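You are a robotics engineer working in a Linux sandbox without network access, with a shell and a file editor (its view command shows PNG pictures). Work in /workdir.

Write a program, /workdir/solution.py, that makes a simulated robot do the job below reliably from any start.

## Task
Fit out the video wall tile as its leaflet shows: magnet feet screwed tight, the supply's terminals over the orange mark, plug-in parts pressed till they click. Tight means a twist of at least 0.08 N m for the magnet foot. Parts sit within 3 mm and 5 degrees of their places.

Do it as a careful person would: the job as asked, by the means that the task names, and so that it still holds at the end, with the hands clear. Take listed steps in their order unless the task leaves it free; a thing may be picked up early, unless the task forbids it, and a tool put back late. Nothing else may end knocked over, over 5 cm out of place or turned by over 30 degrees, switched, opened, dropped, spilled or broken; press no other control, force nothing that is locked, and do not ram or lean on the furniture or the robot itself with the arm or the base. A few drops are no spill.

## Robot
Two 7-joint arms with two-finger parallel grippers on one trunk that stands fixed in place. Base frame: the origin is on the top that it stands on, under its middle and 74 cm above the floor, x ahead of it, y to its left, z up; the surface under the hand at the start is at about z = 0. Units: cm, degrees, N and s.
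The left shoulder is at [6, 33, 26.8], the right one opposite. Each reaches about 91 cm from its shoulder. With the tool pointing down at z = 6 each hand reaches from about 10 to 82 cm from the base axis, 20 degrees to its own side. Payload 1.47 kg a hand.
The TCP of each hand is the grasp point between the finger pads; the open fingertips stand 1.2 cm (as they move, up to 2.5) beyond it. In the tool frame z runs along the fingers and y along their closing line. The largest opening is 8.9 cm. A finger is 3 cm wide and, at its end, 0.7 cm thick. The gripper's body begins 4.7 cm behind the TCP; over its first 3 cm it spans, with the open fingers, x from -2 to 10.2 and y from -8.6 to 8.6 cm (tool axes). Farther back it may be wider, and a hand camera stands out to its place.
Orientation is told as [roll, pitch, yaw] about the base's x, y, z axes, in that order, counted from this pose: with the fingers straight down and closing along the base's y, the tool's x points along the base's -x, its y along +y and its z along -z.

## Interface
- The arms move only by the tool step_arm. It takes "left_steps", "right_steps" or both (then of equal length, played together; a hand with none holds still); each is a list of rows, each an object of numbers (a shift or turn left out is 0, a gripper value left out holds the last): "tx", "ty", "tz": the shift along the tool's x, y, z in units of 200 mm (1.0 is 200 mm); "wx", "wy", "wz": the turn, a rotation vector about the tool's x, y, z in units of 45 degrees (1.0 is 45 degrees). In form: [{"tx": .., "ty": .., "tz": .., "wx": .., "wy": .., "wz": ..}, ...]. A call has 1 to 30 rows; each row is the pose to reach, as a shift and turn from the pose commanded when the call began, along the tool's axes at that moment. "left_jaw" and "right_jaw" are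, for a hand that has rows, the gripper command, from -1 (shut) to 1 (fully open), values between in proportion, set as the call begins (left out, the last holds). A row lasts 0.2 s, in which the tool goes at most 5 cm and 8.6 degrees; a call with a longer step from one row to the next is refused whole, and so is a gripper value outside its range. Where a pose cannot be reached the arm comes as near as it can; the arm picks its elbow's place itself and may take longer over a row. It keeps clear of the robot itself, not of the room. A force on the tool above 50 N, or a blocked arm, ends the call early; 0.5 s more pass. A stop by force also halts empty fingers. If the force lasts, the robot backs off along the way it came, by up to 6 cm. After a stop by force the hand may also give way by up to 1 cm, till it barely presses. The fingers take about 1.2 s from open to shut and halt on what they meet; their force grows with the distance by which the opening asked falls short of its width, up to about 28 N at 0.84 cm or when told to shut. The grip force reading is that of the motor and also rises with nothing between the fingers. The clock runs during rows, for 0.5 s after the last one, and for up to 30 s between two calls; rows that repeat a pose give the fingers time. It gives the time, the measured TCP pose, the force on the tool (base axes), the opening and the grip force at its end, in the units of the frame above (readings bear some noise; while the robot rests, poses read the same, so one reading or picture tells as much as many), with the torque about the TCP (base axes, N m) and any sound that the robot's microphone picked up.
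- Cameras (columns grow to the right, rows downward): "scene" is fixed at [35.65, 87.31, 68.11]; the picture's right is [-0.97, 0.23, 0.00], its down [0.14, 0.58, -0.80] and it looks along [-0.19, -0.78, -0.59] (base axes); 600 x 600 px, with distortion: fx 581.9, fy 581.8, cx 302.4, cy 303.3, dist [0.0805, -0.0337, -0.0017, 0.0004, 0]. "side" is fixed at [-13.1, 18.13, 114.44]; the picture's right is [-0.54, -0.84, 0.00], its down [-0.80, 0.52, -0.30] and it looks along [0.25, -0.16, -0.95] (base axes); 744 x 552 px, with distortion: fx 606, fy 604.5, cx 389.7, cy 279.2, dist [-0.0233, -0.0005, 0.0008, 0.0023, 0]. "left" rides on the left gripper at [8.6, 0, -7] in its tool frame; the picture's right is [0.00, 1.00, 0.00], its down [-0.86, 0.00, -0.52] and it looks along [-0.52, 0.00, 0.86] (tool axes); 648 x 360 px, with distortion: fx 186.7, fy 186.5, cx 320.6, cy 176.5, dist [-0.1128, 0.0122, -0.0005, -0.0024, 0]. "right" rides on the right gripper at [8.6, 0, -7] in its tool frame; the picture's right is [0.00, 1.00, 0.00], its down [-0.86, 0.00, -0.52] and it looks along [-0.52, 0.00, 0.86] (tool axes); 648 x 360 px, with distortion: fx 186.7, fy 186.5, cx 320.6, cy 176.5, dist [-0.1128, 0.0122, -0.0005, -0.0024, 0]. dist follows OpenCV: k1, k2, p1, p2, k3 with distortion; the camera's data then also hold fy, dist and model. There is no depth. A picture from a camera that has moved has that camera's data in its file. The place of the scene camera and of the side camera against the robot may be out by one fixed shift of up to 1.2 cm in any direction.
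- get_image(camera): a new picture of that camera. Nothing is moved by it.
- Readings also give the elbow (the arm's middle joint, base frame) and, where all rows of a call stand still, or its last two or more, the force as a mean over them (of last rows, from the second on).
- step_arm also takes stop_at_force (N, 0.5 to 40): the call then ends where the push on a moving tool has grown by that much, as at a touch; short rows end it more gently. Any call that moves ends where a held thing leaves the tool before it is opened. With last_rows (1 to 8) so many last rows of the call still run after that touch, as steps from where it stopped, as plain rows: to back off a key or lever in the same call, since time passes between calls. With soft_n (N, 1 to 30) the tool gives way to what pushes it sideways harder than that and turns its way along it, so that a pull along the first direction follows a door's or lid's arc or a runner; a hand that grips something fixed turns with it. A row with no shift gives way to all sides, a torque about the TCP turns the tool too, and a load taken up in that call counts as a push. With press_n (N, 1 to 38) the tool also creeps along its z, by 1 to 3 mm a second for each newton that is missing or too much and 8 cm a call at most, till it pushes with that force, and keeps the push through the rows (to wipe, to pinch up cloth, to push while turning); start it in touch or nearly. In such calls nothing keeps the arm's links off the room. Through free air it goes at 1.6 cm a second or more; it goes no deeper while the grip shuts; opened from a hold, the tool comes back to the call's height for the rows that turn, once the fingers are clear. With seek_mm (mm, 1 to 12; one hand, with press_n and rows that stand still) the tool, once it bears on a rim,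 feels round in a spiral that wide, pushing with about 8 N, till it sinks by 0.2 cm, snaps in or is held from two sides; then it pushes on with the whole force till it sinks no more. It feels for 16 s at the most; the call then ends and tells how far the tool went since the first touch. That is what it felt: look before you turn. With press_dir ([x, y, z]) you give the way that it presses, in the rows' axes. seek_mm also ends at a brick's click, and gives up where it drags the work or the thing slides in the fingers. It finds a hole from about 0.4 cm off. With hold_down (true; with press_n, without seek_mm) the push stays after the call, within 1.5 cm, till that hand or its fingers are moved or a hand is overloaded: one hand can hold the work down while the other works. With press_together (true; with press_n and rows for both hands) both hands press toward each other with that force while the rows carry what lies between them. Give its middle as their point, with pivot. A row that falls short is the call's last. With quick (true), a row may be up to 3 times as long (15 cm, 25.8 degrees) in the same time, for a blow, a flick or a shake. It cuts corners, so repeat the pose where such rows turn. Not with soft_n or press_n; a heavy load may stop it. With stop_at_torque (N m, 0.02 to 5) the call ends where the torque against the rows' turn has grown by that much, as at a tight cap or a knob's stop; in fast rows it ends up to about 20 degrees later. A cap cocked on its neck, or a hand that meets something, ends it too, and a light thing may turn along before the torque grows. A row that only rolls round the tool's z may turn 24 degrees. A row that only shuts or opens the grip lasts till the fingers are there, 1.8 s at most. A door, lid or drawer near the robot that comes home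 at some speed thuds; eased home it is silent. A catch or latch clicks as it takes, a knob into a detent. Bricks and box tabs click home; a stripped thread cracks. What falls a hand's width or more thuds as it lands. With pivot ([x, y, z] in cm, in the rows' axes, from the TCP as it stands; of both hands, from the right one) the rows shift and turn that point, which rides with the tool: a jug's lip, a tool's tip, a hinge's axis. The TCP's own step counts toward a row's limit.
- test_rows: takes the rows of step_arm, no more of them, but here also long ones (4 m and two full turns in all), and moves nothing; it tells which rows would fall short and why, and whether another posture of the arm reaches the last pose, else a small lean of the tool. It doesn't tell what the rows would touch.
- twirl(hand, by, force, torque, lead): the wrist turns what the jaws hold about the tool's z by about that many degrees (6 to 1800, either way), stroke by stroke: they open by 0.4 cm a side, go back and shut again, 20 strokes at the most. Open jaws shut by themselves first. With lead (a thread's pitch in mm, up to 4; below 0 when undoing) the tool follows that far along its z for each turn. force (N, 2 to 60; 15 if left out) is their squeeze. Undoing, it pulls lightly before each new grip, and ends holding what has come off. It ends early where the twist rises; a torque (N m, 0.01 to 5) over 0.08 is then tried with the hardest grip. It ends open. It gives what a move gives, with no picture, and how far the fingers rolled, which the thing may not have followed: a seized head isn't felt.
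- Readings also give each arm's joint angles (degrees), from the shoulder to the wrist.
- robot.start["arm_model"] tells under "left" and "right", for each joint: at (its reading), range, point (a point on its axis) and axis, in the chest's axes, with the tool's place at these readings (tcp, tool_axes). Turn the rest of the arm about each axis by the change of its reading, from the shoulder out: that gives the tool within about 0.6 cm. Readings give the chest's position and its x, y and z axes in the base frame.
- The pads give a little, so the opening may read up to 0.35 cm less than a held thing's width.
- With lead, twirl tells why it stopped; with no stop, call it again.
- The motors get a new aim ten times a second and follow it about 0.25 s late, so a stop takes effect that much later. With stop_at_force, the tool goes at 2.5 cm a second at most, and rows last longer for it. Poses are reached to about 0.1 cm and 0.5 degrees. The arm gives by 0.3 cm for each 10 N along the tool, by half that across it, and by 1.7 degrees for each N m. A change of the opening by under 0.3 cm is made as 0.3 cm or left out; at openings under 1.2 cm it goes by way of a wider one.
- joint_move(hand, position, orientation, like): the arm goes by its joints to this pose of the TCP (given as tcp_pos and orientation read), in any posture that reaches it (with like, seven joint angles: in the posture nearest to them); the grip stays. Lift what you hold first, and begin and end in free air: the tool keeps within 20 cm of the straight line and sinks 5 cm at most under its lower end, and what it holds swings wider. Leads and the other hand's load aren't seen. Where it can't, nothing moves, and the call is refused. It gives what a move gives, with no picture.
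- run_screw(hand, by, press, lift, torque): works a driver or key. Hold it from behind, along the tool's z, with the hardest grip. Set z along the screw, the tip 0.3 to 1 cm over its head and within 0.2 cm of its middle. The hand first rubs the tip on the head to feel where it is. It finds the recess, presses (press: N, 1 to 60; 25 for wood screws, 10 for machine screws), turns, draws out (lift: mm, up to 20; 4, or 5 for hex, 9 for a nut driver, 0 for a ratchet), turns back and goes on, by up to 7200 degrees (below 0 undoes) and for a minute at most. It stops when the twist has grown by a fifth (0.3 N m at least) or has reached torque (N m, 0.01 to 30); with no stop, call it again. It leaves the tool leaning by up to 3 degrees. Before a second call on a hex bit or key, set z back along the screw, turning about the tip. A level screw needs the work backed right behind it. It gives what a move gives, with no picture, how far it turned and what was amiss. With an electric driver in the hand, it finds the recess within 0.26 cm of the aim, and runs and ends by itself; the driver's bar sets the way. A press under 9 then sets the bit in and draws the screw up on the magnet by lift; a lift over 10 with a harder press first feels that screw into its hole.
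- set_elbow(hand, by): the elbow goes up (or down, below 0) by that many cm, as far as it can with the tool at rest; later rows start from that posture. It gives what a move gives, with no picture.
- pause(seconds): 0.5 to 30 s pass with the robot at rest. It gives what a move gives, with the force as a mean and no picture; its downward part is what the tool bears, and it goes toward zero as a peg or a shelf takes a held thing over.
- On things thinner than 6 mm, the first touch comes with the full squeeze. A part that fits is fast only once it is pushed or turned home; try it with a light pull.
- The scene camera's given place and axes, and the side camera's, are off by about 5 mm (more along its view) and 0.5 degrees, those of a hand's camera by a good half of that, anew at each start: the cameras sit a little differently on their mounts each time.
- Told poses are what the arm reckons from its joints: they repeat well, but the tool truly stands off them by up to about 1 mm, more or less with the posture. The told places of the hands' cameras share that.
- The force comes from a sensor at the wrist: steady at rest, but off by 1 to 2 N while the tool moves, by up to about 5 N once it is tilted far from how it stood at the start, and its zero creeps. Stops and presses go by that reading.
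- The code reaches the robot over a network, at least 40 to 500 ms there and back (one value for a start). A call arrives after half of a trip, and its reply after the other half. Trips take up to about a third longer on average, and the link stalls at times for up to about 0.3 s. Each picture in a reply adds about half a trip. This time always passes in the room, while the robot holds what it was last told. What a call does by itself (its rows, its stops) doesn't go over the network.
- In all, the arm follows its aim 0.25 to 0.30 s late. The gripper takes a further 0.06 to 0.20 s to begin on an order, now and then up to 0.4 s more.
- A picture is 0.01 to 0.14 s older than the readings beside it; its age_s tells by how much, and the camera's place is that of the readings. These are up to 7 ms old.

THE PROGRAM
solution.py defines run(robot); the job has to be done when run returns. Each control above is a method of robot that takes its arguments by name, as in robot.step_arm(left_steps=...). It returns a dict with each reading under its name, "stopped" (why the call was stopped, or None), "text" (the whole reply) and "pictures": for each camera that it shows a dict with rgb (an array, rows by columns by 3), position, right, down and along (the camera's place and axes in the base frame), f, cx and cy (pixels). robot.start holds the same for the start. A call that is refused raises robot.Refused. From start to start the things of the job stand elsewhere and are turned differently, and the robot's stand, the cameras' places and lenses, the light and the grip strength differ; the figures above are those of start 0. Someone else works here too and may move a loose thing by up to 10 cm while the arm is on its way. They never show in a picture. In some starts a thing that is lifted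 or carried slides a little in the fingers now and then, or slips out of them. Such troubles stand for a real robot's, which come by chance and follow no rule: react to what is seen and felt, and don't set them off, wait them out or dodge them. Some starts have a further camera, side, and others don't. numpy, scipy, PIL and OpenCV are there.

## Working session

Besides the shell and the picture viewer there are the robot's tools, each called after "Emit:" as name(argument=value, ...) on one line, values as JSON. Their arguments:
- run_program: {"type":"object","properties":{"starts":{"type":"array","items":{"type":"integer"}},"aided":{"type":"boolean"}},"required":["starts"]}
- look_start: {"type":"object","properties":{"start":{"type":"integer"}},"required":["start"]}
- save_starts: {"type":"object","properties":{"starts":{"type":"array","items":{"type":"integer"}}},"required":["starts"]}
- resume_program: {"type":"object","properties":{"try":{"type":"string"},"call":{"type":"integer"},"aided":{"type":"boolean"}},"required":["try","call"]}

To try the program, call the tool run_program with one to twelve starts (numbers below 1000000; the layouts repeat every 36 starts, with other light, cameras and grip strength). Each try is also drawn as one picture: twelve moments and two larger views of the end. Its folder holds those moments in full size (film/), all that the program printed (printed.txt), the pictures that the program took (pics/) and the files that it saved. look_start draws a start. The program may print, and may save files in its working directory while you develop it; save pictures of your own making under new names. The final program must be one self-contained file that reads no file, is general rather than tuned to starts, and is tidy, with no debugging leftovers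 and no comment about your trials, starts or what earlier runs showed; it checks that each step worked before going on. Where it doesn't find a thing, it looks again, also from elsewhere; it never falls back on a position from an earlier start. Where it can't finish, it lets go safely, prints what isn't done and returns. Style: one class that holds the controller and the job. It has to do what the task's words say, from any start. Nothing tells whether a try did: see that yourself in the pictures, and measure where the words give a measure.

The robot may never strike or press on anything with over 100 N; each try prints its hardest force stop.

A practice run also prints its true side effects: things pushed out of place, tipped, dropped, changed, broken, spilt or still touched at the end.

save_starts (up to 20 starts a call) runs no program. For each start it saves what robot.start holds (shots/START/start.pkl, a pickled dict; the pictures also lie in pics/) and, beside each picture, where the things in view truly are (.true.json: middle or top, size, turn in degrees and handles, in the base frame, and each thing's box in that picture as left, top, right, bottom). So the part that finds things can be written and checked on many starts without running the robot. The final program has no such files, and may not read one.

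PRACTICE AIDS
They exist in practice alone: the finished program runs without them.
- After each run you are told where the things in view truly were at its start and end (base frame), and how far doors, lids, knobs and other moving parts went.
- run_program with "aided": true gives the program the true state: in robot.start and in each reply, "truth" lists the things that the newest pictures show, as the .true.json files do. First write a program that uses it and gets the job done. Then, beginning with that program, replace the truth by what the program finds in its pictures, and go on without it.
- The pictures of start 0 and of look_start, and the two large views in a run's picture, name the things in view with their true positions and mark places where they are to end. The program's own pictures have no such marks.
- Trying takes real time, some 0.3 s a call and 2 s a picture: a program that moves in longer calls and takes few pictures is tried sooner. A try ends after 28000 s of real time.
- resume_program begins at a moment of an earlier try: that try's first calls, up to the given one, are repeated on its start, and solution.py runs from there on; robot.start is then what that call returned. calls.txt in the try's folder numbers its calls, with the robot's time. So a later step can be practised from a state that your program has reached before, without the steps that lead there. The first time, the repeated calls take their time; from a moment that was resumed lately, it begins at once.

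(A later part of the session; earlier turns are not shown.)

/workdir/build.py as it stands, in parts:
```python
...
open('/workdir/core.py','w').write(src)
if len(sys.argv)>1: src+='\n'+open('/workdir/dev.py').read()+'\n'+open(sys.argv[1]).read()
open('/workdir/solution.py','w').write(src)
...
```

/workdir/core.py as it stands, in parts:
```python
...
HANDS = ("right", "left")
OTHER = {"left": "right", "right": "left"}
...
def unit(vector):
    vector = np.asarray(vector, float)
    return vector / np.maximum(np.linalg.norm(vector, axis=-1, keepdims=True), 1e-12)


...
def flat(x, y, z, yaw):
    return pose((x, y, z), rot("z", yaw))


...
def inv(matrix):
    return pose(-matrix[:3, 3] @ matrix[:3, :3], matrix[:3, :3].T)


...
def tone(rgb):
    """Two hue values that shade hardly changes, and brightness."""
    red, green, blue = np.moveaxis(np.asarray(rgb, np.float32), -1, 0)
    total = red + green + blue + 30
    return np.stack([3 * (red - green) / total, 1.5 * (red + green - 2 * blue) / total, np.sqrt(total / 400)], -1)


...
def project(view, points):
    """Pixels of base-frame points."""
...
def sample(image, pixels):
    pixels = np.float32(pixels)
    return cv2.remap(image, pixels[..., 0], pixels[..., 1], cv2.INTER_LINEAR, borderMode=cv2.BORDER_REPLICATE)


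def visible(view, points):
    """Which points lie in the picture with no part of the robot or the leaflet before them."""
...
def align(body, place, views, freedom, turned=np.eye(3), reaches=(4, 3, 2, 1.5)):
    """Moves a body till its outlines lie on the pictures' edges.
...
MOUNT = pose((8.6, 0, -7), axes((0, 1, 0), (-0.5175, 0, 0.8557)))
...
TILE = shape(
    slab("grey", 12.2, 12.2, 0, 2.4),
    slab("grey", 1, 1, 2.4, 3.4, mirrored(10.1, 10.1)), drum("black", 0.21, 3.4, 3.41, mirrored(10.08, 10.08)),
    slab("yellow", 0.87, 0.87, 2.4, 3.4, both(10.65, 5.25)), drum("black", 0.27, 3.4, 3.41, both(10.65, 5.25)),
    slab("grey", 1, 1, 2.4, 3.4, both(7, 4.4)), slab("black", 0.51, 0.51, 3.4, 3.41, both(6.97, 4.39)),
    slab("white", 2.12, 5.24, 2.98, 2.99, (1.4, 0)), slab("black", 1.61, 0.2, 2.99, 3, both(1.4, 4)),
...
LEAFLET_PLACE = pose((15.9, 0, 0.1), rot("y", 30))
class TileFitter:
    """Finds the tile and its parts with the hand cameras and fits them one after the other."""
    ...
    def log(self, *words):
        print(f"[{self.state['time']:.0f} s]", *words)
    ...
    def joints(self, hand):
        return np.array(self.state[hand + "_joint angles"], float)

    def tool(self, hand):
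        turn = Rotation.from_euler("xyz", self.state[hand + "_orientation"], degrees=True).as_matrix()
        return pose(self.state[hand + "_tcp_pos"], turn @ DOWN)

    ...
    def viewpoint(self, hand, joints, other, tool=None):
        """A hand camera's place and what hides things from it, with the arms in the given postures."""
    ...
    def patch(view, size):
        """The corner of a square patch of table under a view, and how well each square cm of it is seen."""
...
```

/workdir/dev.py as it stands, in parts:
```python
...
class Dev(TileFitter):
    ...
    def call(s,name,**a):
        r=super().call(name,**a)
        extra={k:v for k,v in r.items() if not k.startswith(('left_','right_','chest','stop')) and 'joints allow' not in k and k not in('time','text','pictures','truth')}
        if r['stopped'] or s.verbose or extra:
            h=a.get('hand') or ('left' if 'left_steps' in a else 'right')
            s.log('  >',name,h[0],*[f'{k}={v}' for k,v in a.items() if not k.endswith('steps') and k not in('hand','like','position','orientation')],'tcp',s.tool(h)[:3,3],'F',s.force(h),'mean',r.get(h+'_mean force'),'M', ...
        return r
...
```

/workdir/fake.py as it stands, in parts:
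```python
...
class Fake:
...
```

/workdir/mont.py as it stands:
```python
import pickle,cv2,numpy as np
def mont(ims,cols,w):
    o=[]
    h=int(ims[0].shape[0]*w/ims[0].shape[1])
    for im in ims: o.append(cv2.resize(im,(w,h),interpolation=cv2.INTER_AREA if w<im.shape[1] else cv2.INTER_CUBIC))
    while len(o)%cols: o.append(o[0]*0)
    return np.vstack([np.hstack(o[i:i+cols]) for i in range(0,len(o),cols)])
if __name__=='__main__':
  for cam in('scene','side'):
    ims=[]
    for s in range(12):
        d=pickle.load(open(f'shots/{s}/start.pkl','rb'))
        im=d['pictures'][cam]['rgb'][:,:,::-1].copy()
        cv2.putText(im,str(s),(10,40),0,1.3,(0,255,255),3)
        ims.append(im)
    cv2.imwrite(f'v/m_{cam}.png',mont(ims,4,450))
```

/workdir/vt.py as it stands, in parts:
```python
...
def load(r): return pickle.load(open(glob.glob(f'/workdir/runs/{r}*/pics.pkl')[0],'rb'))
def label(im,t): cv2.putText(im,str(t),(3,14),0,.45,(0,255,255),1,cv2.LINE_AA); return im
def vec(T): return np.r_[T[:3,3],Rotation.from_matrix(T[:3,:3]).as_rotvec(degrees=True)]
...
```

Emit:
run_program(starts=[9,24,23,29], aided=true)

```text
start 9: the program ran to its end; ended at 81 s after 59 calls; force stops 0; side effects: none; picture: runs/013_start9/film.png
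truly, at the start (base frame, cm): power supply middle [6.1, -55.9, 1.5], turned 115.0 degrees; hub cover middle [39.7, -56.1, 1.5], turned -2.0 degrees; magnet foot middle [15.2, -40.3, 1.2], turned -130.0 degrees; magnet foot middle [12.0, -23.6, 1.2], turned 96.0 degrees; magnet foot middle [25.9, 2.1, 1.0], turned 3.0 degrees; magnet foot middle [32.3, 7.2, 1.2], turned 151.0 degrees; locating pin middle [27.4, -19.2, 0.7], turned 9.0 degrees; locating pin middle [11.5, -5.2, 0.7], turned 29.0 degrees; side lock middle [5.6, -16.3, 0.8], turned -141.0 degrees; side lock middle [22.3, 6.3, 0.8], turned -89.0 degrees; power inlet middle [39.7, -71.4, 1.4], turned 90.0 degrees; power outlet middle [57.1, -64.4, 1.4], turned -12.0 degrees; carrying handle middle [49.5, -9.4, 0.9], turned -63.0 degrees; hub board middle [18.0, -56.9, 0.9], turned -69.0 degrees; receiving card middle [23.1, -83.9, 0.8], turned 69.0 degrees; lock holder middle [38.5, -7.0, 0.7], turned -90.0 degrees
truly, at the end (base frame, cm): power supply middle [6.1, -55.9, 1.5], turned 115.0 degrees; hub cover middle [39.7, -56.1, 1.5], turned -2.0 degrees; magnet foot middle [15.2, -40.3, 1.2], turned -130.0 degrees; magnet foot middle [12.0, -23.6, 1.2], turned 96.0 degrees; magnet foot middle [25.9, 2.1, 1.0], turned 3.0 degrees; magnet foot middle [32.3, 7.2, 1.2], turned 151.0 degrees; locating pin middle [27.4, -19.2, 0.7], turned 9.0 degrees; locating pin middle [11.5, -5.2, 0.7], turned 29.0 degrees; side lock middle [5.6, -16.3, 0.8], turned -141.0 degrees; side lock middle [22.3, 6.3, 0.8], turned -89.0 degrees; power inlet middle [39.7, -71.4, 1.4], turned 90.0 degrees; power outlet middle [57.1, -64.4, 1.4], turned -12.0 degrees; carrying handle middle [49.5, -9.4, 0.9], turned -63.0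 degrees; hub board middle [18.0, -56.9, 0.9], turned -69.0 degrees; receiving card middle [23.1, -83.9, 0.8], turned 69.0 degrees; video wall tile middle [31.5, -34.0, 2.2], turned -90.0 degrees
[9 s] tile [ 31.42 -34.19   0.  ] -0.0974555488904683 0.870633065700531 0.925628791696435
[28 s] refused right [  0.61 -46.15  21.82] [-123.88  -72.29   -0.06  164.97    6.58   91.79 -123.95] it found no way there; nothing moved
[28 s] refused right [  0.61 -46.15  21.82] [-123.88  -72.29   -0.06  164.97    6.58   91.79 -123.95] it found no way there; nothing moved
[28 s] refused right [  0.61 -46.15  21.82] [-123.88  -72.29   -0.06  164.97    6.58   91.79 -123.95] it found no way there; nothing moved

start 24: the program ran to its end; ended at 67 s after 52 calls; force stops 0; side effects: none; picture: runs/013_start24/film.png
truly, at the start (base frame, cm): power supply middle [19.0, -26.5, 1.5], turned -35.0 degrees; hub cover middle [41.7, -28.5, 1.5], turned -92.0 degrees; magnet foot middle [18.0, 31.0, 1.2], turned 123.0 degrees; magnet foot middle [43.6, 17.5, 1.2], turned -89.0 degrees; magnet foot middle [28.1, 39.7, 1.2], turned -30.0 degrees; magnet foot middle [17.6, 21.2, 1.2], turned 109.0 degrees; locating pin middle [21.7, 4.8, 0.8], turned -158.0 degrees; locating pin middle [34.1, 40.6, 0.7], turned 9.0 degrees; side lock middle [46.9, 42.7, 0.8], turned 70.0 degrees; side lock middle [57.0, 27.9, 0.8], turned 114.0 degrees; power inlet middle [52.0, -28.2, 1.4], turned -19.0 degrees; power outlet middle [51.6, -35.2, 1.4], turned -103.0 degrees; carrying handle middle [58.2, 37.3, 0.7], turned -84.0 degrees; hub board middle [32.5, -23.0, 0.9], turned -92.0 degrees; receiving card middle [40.1, -43.9, 0.8], turned 64.0 degrees; lock holder middle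 [43.5, 28.0, 0.7], turned -90.0 degrees
truly, at the end (base frame, cm): power supply middle [19.0, -26.5, 1.5], turned -35.0 degrees; hub cover middle [41.7, -28.5, 1.5], turned -92.0 degrees; magnet foot middle [18.0, 31.0, 1.2], turned 123.0 degrees; magnet foot middle [43.6, 17.5, 1.2], turned -89.0 degrees; magnet foot middle [28.1, 39.7, 1.2], turned -30.0 degrees; magnet foot middle [17.6, 21.2, 1.2], turned 109.0 degrees; locating pin middle [21.7, 4.8, 0.8], turned -158.0 degrees; locating pin middle [34.1, 40.6, 0.7], turned 9.0 degrees; side lock middle [46.9, 42.7, 0.8], turned 70.0 degrees; side lock middle [57.0, 27.9, 0.8], turned 114.0 degrees; power inlet middle [52.0, -28.2, 1.4], turned -19.0 degrees; power outlet middle [51.6, -35.2, 1.4], turned -103.0 degrees; carrying handle middle [58.2, 37.3, 0.7], turned -84.0 degrees; hub board middle [32.5, -23.0, 0.9], turned -92.0 degrees; receiving card middle [40.1, -43.9, 0.8], turned 64.0 degrees; video wall tile middle [36.5, 1.0, 2.2], turned -90.0 degrees
[12 s] tile [36.5   1.05  0.  ] -0.005515581246418361 0.9380440711975098 0.9507907275815202
[35 s] refused left [12.58 37.68 22.54] [-33.48 -81.51   0.01 164.56  -0.63 106.93  -3.6 ] it found no way there; nothing moved
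[35 s] refused left [12.58 37.68 22.54] [-33.48 -81.51   0.01 164.56  -0.63 106.93  -3.6 ] it found no way there; nothing moved
[35 s] refused left [12.58 37.68 22.54] [-33.48 -81.51   0.01 164.56  -0.63 106.93  -3.6 ] it found no way there; nothing moved

start 23: the program ran to its end; ended at 75 s after 54 calls; force stops 0; side effects: none; picture: runs/013_start23/film.png
truly, at the start (base frame, cm): power supply middle [18.0, -45.8, 1.5], turned -81.0 degrees; hub cover middle [37.5, -57.9, 1.5], turned -85.0 degrees; magnet foot middle [35.6, -13.7, 1.0], turned -177.0 degrees; magnet foot middle [18.9, -24.6, 1.2], turned -139.0 degrees; magnet foot middle [12.8, -20.8, 1.2], turned 135.0 degrees; magnet foot middle [7.0, -5.8, 1.2], turned 27.0 degrees; locating pin middle [28.4, 1.9, 2.0], turned 13.0 degrees; locating pin middle [23.0, -4.3, 0.7], turned 92.0 degrees; side lock middle [16.9, 8.4, 0.8], turned 81.0 degrees; side lock middle [7.7, -15.3, 0.8], turned -106.0 degrees; power inlet middle [39.7, -76.4, 1.4], turned 11.0 degrees; power outlet middle [31.0, -72.2, 1.4], turned 44.0 degrees; carrying handle middle [56.1, 3.5, 0.7], turned -38.0 degrees; hub board middle [60.0, -67.9, 0.9], turned -114.0 degrees; receiving card middle [29.0, -63.5, 0.8], turned 98.0 degrees; lock holder middle [43.5, -2.0, 0.7], turned -90.0 degrees
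truly, at the end (base frame, cm): power supply middle [18.0, -45.8, 1.5], turned -81.0 degrees; hub cover middle [37.5, -57.9, 1.5], turned -85.0 degrees; magnet foot middle [35.6, -13.7, 1.0], turned -177.0 degrees; magnet foot middle [18.9, -24.6, 1.2], turned -139.0 degrees; magnet foot middle [12.8, -20.8, 1.2], turned 135.0 degrees; magnet foot middle [7.0, -5.8, 1.2], turned 27.0 degrees; locating pin middle [28.4, 1.9, 2.0], turned 13.0 degrees; locating pin middle [23.0, -4.3, 0.7], turned 92.0 degrees; side lock middle [16.9, 8.4, 0.8], turned 81.0 degrees; side lock middle [7.7, -15.3, 0.8], turned -106.0 degrees; power inlet middle [39.7, -76.4, 1.4], turned 11.0 degrees; power outlet middle [31.0, -72.2, 1.4], turned 44.0 degrees; carrying handle middle [56.1, 3.5, 0.7], turned -38.0 degrees; hub board middle [60.0, -67.9, 0.9], turned -114.0 degrees; receiving card middle [29.0, -63.5, 0.8], turned 98.0 degrees; video wall tile middle [36.5, -29.0, 2.2], turned -90.0 degrees
 [0.4 0.2 0.2] mean [0.4, 0.25, 0.3] M [-0.03  0.06  0.02] w 8.88 |  {'head pan, tilt': [-28.0, 62.4]}
[44 s]   > joint_move r tcp [ 49.88 -13.14  19.74] F [ 0.4 -0.1  0.1] mean None M [ 0.03  0.06 -0.01] w 8.88 |  {'head pan, tilt': [-28.0, 62.4]}
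[46 s]   > joint_move r tcp [ 46.1  -45.75  30.2 ] F [ 0.1 -0.3  0.3] mean None M [0.03 0.02 0.  ] w 8.88 |  {'head pan, tilt': [-28.0, 62.4]}
[48 s]   > joint_move r tcp [ 23.08 -62.41  36.76] F [ 0.3 -0.3  0.2] mean None M [0.05 0.06 0.  ] w 8.88 |  {'head pan, tilt': [-28.0, 62.4]}
[51 s]   > joint_move l tcp [53.85 35.3  34.17] F [ 0.2  0.3 -0.6] mean None M [-0.05  0.03 -0.01] w 8.88 |  {'head pan, tilt': [-28.0, 62.4]}
[54 s]   > joint_move l tcp [ 42.85 -15.25  26.23] F [ 0.  -0.2 -0.8] mean None M [0.02 0.04 0.02] w 8.88 |  {'head pan, tilt': [-28.0, 62.4]}
[55 s]   > joint_move l tcp [ 39.27 -25.74  11.79] F [ 0.3  0.1 -0.3] mean None M [0.   0.07 0.01] w 8.88 |  {'head pan, tilt': [-28.0, 62.4]}
[56 s]   > pause r seconds=0.5 tcp [ 23.05 -62.42  36.76] F [-0.1  0.  -0.2] mean [-0.11, 0.05, -0.17] M [ 0.   -0.01  0.01] w 8.88 |  {'head pan, tilt': [-28.0, 62.4]}
[58 s]   > joint_move l tcp [ 33.76 -29.02  14.  ] F [ 0.1  0.2 -0.4] mean None M [-0.06 -0.03 -0.05] w 8.88 |  {'head pan, tilt': [-28.0, 62.4]}
[59 s]   > pause r seconds=0.5 tcp [ 23.05 -62.43  36.76] F [-0.1  0.  -0.1] mean [-0.08, 0.02, -0.16] M [ 0.   -0.01  0.  ] w 8.88 |  {'head pan, tilt': [-28.0, 62.4]}
[62 s]   > joint_move l tcp [62.36 20.76 32.9 ] F [ 0.2 -0.1 -0.2] mean None M [-0.01 -0.01  0.01] w 8.88 |  {'head pan, tilt': [-28.0, 62.4]}
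[65 s]   > joint_move l tcp [46.6  54.05 35.09] F [ 0.1  0.3 -0.3] mean None M [-0.02  0.02  0.03] w 8.88 |  {'head pan, tilt': [-28.0, 62.4]}
[67 s]   > joint_move l tcp [23.06 62.41 36.82] F [ 0.1  0.1 -0.4] mean None M [0.   0.02 0.  ] w 8.88 |  {'head pan, tilt': [-28.0, 62.4]}
[70 s]   > joint_move r tcp [ 33.64 -22.56  11.81] F [ 0.  -0.2  0.7] mean None M [0.06 0.   0.01] w 8.88 |  {'head pan, tilt': [-28.0, 62.4]}
[71 s]   > pause r seconds=0.5 tcp [ 33.67 -22.57  11.83] F [-0.1 -0.3  0.5] mean [-0.06, -0.33, 0.66] M [ 0.07 -0.01 -0.01] w 8.88 |  {'head pan, tilt': [-28.0, 62.4]}
[74 s]   > joint_move r tcp [ 33.63 -29.06  13.96] F [ 0.1  0.1 -0.1] mean None M [-0.01  0.01  0.01] w 8.88 |  {'head pan, tilt': [-28.0, 62.4]}
[75 s]   > pause r seconds=0.5 tcp [ 33.62 -29.05  13.94] F [ 0.   0.3 -0.1] mean [0.07, 0.23, -0.15] M [-0.02  0.01  0.  ] w 8.88 |  {'head pan, tilt': [-28.0, 62.4]}

start 29: the program ran to its end; ended at 84 s after 53 calls; force stops 0; side effects: none; picture: runs/013_start29/film.png
truly, at the start (base frame, cm): power supply middle [7.5, -62.8, 1.5], turned 17.0 degrees; hub cover middle [53.9, -80.7, 1.5], turned -161.0 degrees; magnet foot middle [18.1, -43.3, 1.2], turned 179.0 degrees; magnet foot middle [35.7, -12.5, 1.2], turned -101.0 degrees; magnet foot middle [31.4, -32.2, 1.0], turned -171.0 degrees; magnet foot middle [11.6, -18.8, 1.2], turned -158.0 degrees; locating pin middle [16.2, -49.2, 0.7], turned -99.0 degrees; locating pin middle [30.7, -7.0, 0.7], turned 76.0 degrees; side lock middle [47.1, -7.3, 0.8], turned -118.0 degrees; side lock middle [39.7, -26.6, 1.6], turned -81.0 degrees; power inlet middle [41.5, -93.4, 1.4], turned -27.0 degrees; power outlet middle [23.0, -68.6, 1.4], turned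 17.0 degrees; carrying handle middle [56.9, -16.2, 0.7], turned -123.0 degrees; hub board middle [30.0, -85.3, 0.9], turned -154.0 degrees; receiving card middle [35.4, -71.4, 0.8], turned -69.0 degrees; narrow led module middle [45.1, 15.0, 6.4], turned -90.0 degrees
truly, at the end (base frame, cm): power supply middle [7.5, -62.8, 1.5], turned 17.0 degrees; hub cover middle [53.9, -80.7, 1.5], turned -161.0 degrees; magnet foot middle [18.1, -43.3, 1.2], turned 179.0 degrees; magnet foot middle [35.7, -12.5, 1.2], turned -101.0 degrees; magnet foot middle [31.4, -32.2, 1.0], turned -171.0 degrees; magnet foot middle [11.6, -18.8, 1.2], turned -158.0 degrees; locating pin middle [16.2, -49.2, 0.7], turned -99.0 degrees; locating pin middle [30.7, -7.0, 0.7], turned 76.0 degrees; side lock middle [47.1, -7.3, 0.8], turned -118.0 degrees; side lock middle [39.7, -26.6, 1.6], turned -81.0 degrees; power inlet middle [41.5, -93.4, 1.4], turned -27.0 degrees; power outlet middle [23.0, -68.6, 1.4], turned 17.0 degrees; carrying handle middle [56.9, -16.2, 0.7], turned -123.0 degrees; hub board middle [30.0, -85.3, 0.9], turned -154.0 degrees; receiving card middle [35.4, -71.4, 0.8], turned -69.0 degrees; video wall tile middle [36.5, -49.0, 2.2], turned -90.0 degrees
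[16 s] tile [ 36.57 -49.04   0.  ] -0.02335815081404078 0.8838503956794739 0.9373618442556194
```

```bash
ls /workdir/runs
```

```text
002_start1
004_start0
005_start0
006_start0
007_start0
008_start0
009_start0
010_start0
011_start0
012_start0
013_start23
013_start24
013_start29
013_start9
```

```bash
cd /workdir
python3 - <<'E'
d=open('/workdir/dev.py').read()
d=d.replace("and 'joints allow' not in k","and 'joints allow' not in k and 'head pan' not in k")
d=d.replace("    tag=''\n","    tag=''\n    def log(s,*w):\n        with open('log.txt','a') as f: print(f\"[{s.state['time']:.0f}]\",*w,file=f)\n")
open('/workdir/dev.py','w').write(d)
E
cat >> vt.py <<'E'
def replay(run,start):
    """a fitter with the run's calibration, and views of all its pictures"""
    from fake import Fake
    d=glob.glob(f'/workdir/runs/{run}_start{start}')[0]; P=pickle.load(open(d+'/pics.pkl','rb')); c=pickle.load(open(d+'/cal.pkl','rb'))
    k=TileFitter(Fake(start%36)); k.tile=c[0]; k.leaflet=c[0]@LEAFLET_PLACE
    for h in HANDS: k.cameras[h].mount,k.cameras[h].gain=c[1][h]
    V=[]
    for p in P:
        k.state=p['rd']; h=p['cam']; v=k.viewpoint(h,k.joints(h),k.joints(OTHER[h]),k.tool(h))
        v.rgb=np.clip(p['rgb']*k.cameras[h].gain,0,255).astype(np.uint8); v.tones=tone(cv2.GaussianBlur(np.float32(p['rgb']),(0,0),.5)*np.float32(k.cameras[h].gain)); v.tag=p['tag']; v.truth=p['truth']; v.rd=p['rd']; V.append(v)
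    return k,V
E
cat > t4.py <<'E'
from vt import *
ims=[]
for n,xy in((9,(31.5,-34)),(24,(36.5,1)),(23,(36.5,-29)),(29,(36.5,-49))):
    k,V=replay('013',n)
    for v in V:
        if v.tag in('cal','tile'):
            T,s=align(TILE,flat(*xy,0,0),[v],(.3,.3,.3,0,0,1),reaches=(4,3,2,1.5)); print(n,v.hand,v.camera[:3,3],(vec(T)-(*xy,0,0,0,0))[[0,1,2,5]],round(s,2),vec(inv(MOUNT)@k.cameras[v.hand].mount)[:3])
    best=np.zeros((150,100));M=np.zeros((750,500,3),np.uint8)
    o=np.round(np.array(xy)-(50,75))
    pts=np.stack([*np.meshgrid(o[0]+(np.arange(500)+.5)/5,o[1]+(np.arange(750)+.5)/5),np.ones((750,500))],-1)
    for v in V:
        if v.tag=='cal': continue
        c,q=k.patch(v,60); Q=cv2.warpAffine(np.float32(q),np.float32([[1,0,c[0]-o[0]],[0,1,c[1]-o[1]]]),(100,150))
        m=np.kron(Q>np.maximum(best,.2),np.ones((5,5)))>0; best=np.maximum(best,Q); M[m]=sample(v.rgb,project(v,pts))[m][:,::-1]
    ims.append(label(M[90:700,20:440][::-1].copy(),n))
cv2.imwrite('v/a.png',mont(ims,4,490))
E
python3 t4.py
```

```text
9 left [ 29.82 -16.19  44.26] [-0.14 -0.17 -0.    0.02] 0.92 [ 0.05  0.27 -0.3 ]
9 left [ 26.34 -35.66  32.3 ] [-0.08 -0.19  0.06 -0.07] 0.93 [ 0.05  0.27 -0.3 ]
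9 left [ 28.02 -34.88  20.34] [-0.06 -0.12  0.06  0.11] 0.91 [ 0.05  0.27 -0.3 ]
9 left [ 36.3  -33.47  18.49] [ 0.01 -0.11  0.04  0.21] 0.91 [ 0.05  0.27 -0.3 ]
9 right [ 28.42 -33.49  19.82] [-0.03 -0.05 -0.02 -0.11] 0.96 [-0.03  0.22  0.25]
9 right [ 33.62 -25.18  16.27] [ 0.   -0.05  0.01 -0.06] 0.93 [-0.03  0.22  0.25]
24 right [ 29.89 -13.66  43.43] [-0.07  0.02  0.    0.02] 0.89 [ 0.09 -0.08  0.45]
24 right [32.28  2.41 31.54] [-0.01  0.06  0.05 -0.  ] 0.95 [ 0.09 -0.08  0.45]
24 left [33.78  0.21 20.01] [ 0.03 -0.01 -0.01  0.16] 0.94 [0.13 0.11 0.01]
24 left [28.01 -8.08 16.24] [ 0.    0.02 -0.02  0.19] 0.83 [0.13 0.11 0.01]
24 right [33.23  1.85 19.51] [ 0.01 -0.    0.   -0.08] 0.93 [ 0.09 -0.08  0.45]
24 right [28.32 10.01 15.85] [-0.01 -0.   -0.03 -0.01] 0.88 [ 0.09 -0.08  0.45]
23 left [ 29.79 -16.12  43.91] [ 0.03 -0.18  0.04 -0.15] 0.89 [0.16 0.08 0.07]
23 left [ 32.54 -30.92  31.9 ] [ 0.08 -0.12  0.08 -0.09] 0.91 [0.16 0.08 0.07]
23 left [ 32.83 -29.29  20.  ] [ 0.   -0.07  0.08 -0.08] 0.89 [0.16 0.08 0.07]
23 left [ 24.51 -23.54  16.23] [-0.05 -0.07  0.05 -0.14] 0.85 [0.16 0.08 0.07]
23 right [ 33.49 -30.16  20.19] [ 0.05 -0.04  0.11  0.07] 0.89 [ 0.15  0.07 -0.24]
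23 right [ 33.45 -40.09  16.32] [ 0.   -0.04  0.06  0.1 ] 0.9 [ 0.15  0.07 -0.24]
29 left [ 29.44 -14.91  44.19] [ 0.04 -0.12 -0.06  0.08] 0.91 [ 0.12  0.12 -0.22]
29 right [ 33.81 -49.65  31.69] [ 0.07 -0.04  0.05 -0.08] 0.94 [-0.03 -0.11  0.24]
29 left [ 36.91 -41.96  18.35] [ 0.04  0.02 -0.01  0.09] 0.85 [ 0.12  0.12 -0.22]
29 left [ 27.03 -44.39  18.27] [ 0.01 -0.03  0.11  0.01] 0.9 [ 0.12  0.12 -0.22]
29 right [ 33.04 -49.93  19.71] [ 0.01 -0.04  0.02 -0.01] 0.9 [-0.03 -0.11  0.24]
29 right [ 28.33 -58.3   16.  ] [ 0.01 -0.07  0.01 -0.07] 0.87 [-0.03 -0.11  0.24]
```

View /workdir/v/a.png

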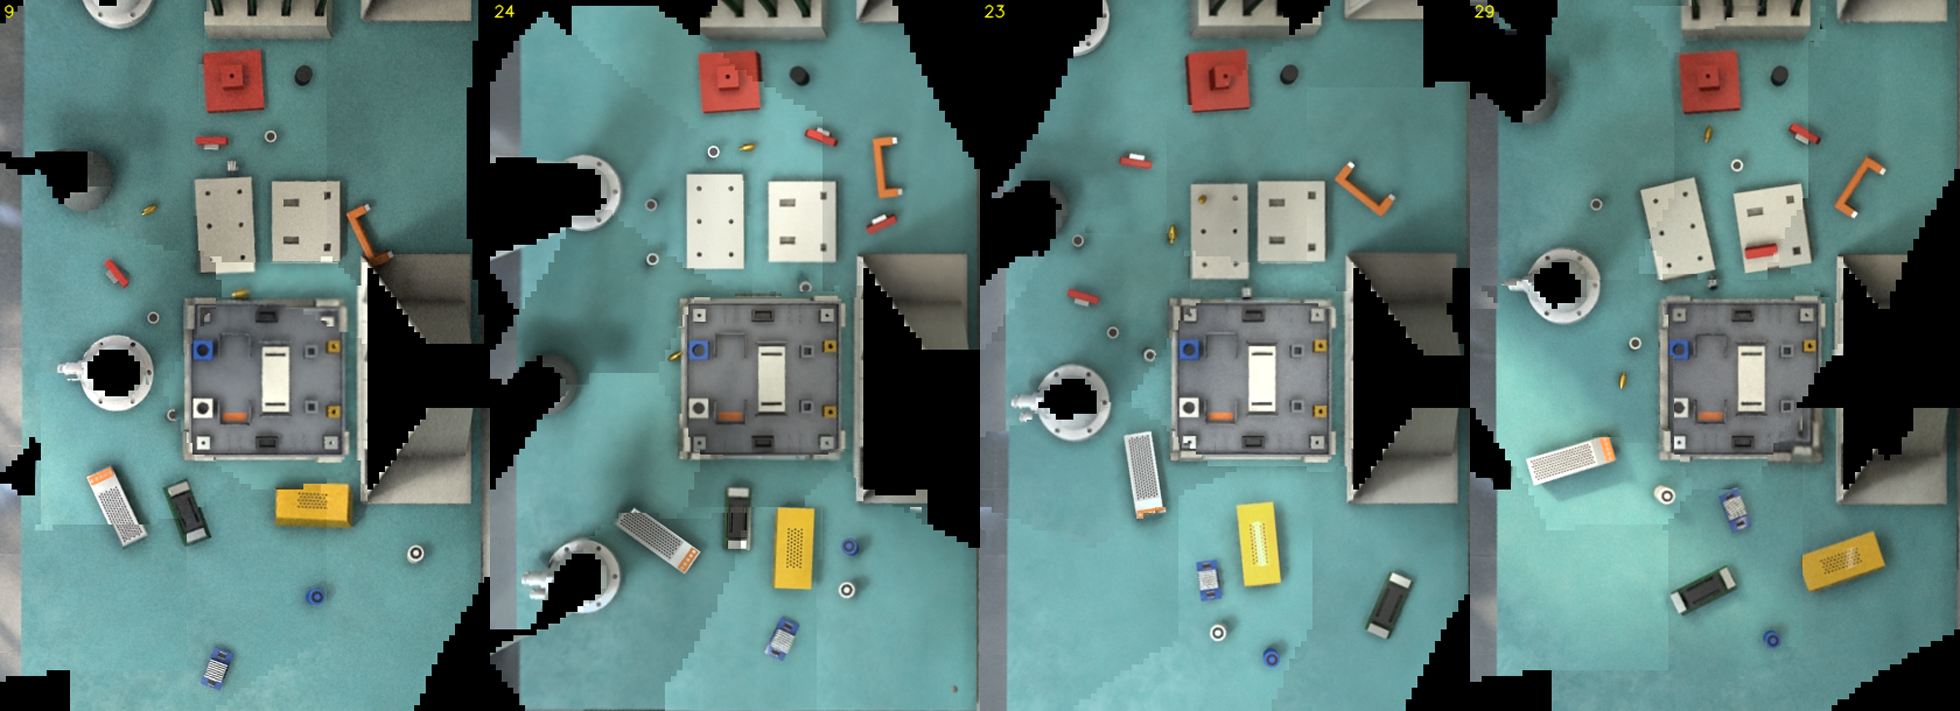

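```bash
cd /workdir && cat >> vt.py <<'E'
def zoom(v,X,half,n=300):
    X=np.array(X,float); d=unit(X-v.camera[:3,3]); ex=unit(np.cross(d,(0,1,0.01))*-1); ey=np.cross(d,ex)
    a=(np.arange(n)+.5)/n*2*half-half; A,B=np.meshgrid(a,a)
    uv=np.float32(project(v,X+A[...,None]*ex+B[...,None]*ey))
    return cv2.remap(v.rgb,uv[...,0],uv[...,1],cv2.INTER_CUBIC)[:,:,::-1].copy()
def bestviews(V,X,n=2):
    X=np.array(X,float); W=[v for v in V if visible(v,X[None])[0]]
    return sorted(W,key=lambda v:np.linalg.norm(v.camera[:3,3]-X))[:n]
E
cat > t4.py <<'E'
from vt import *
ims=[]
for n,L in((23,[((18,-45.8,1.5),9),((35.6,-13.7,1),3),((28.4,1.9,2),3)]),(29,[((7.5,-62.8,1.5),9),((31.4,-32.2,1),3)]),(9,[((49.5,-9.4,1),8),((25.9,2.1,1),3),((27.4,-19.2,.7),4)]),(24,[((21.7,4.8,.8),3)])):
    k,V=replay('013',n)
    for X,h in L: ims+=[label(zoom(v,X,h),n) for v in bestviews(V,X)]
cv2.imwrite('v/a.png',mont(ims,6,300))
E
python3 t4.py
```

```text
(no output)
```

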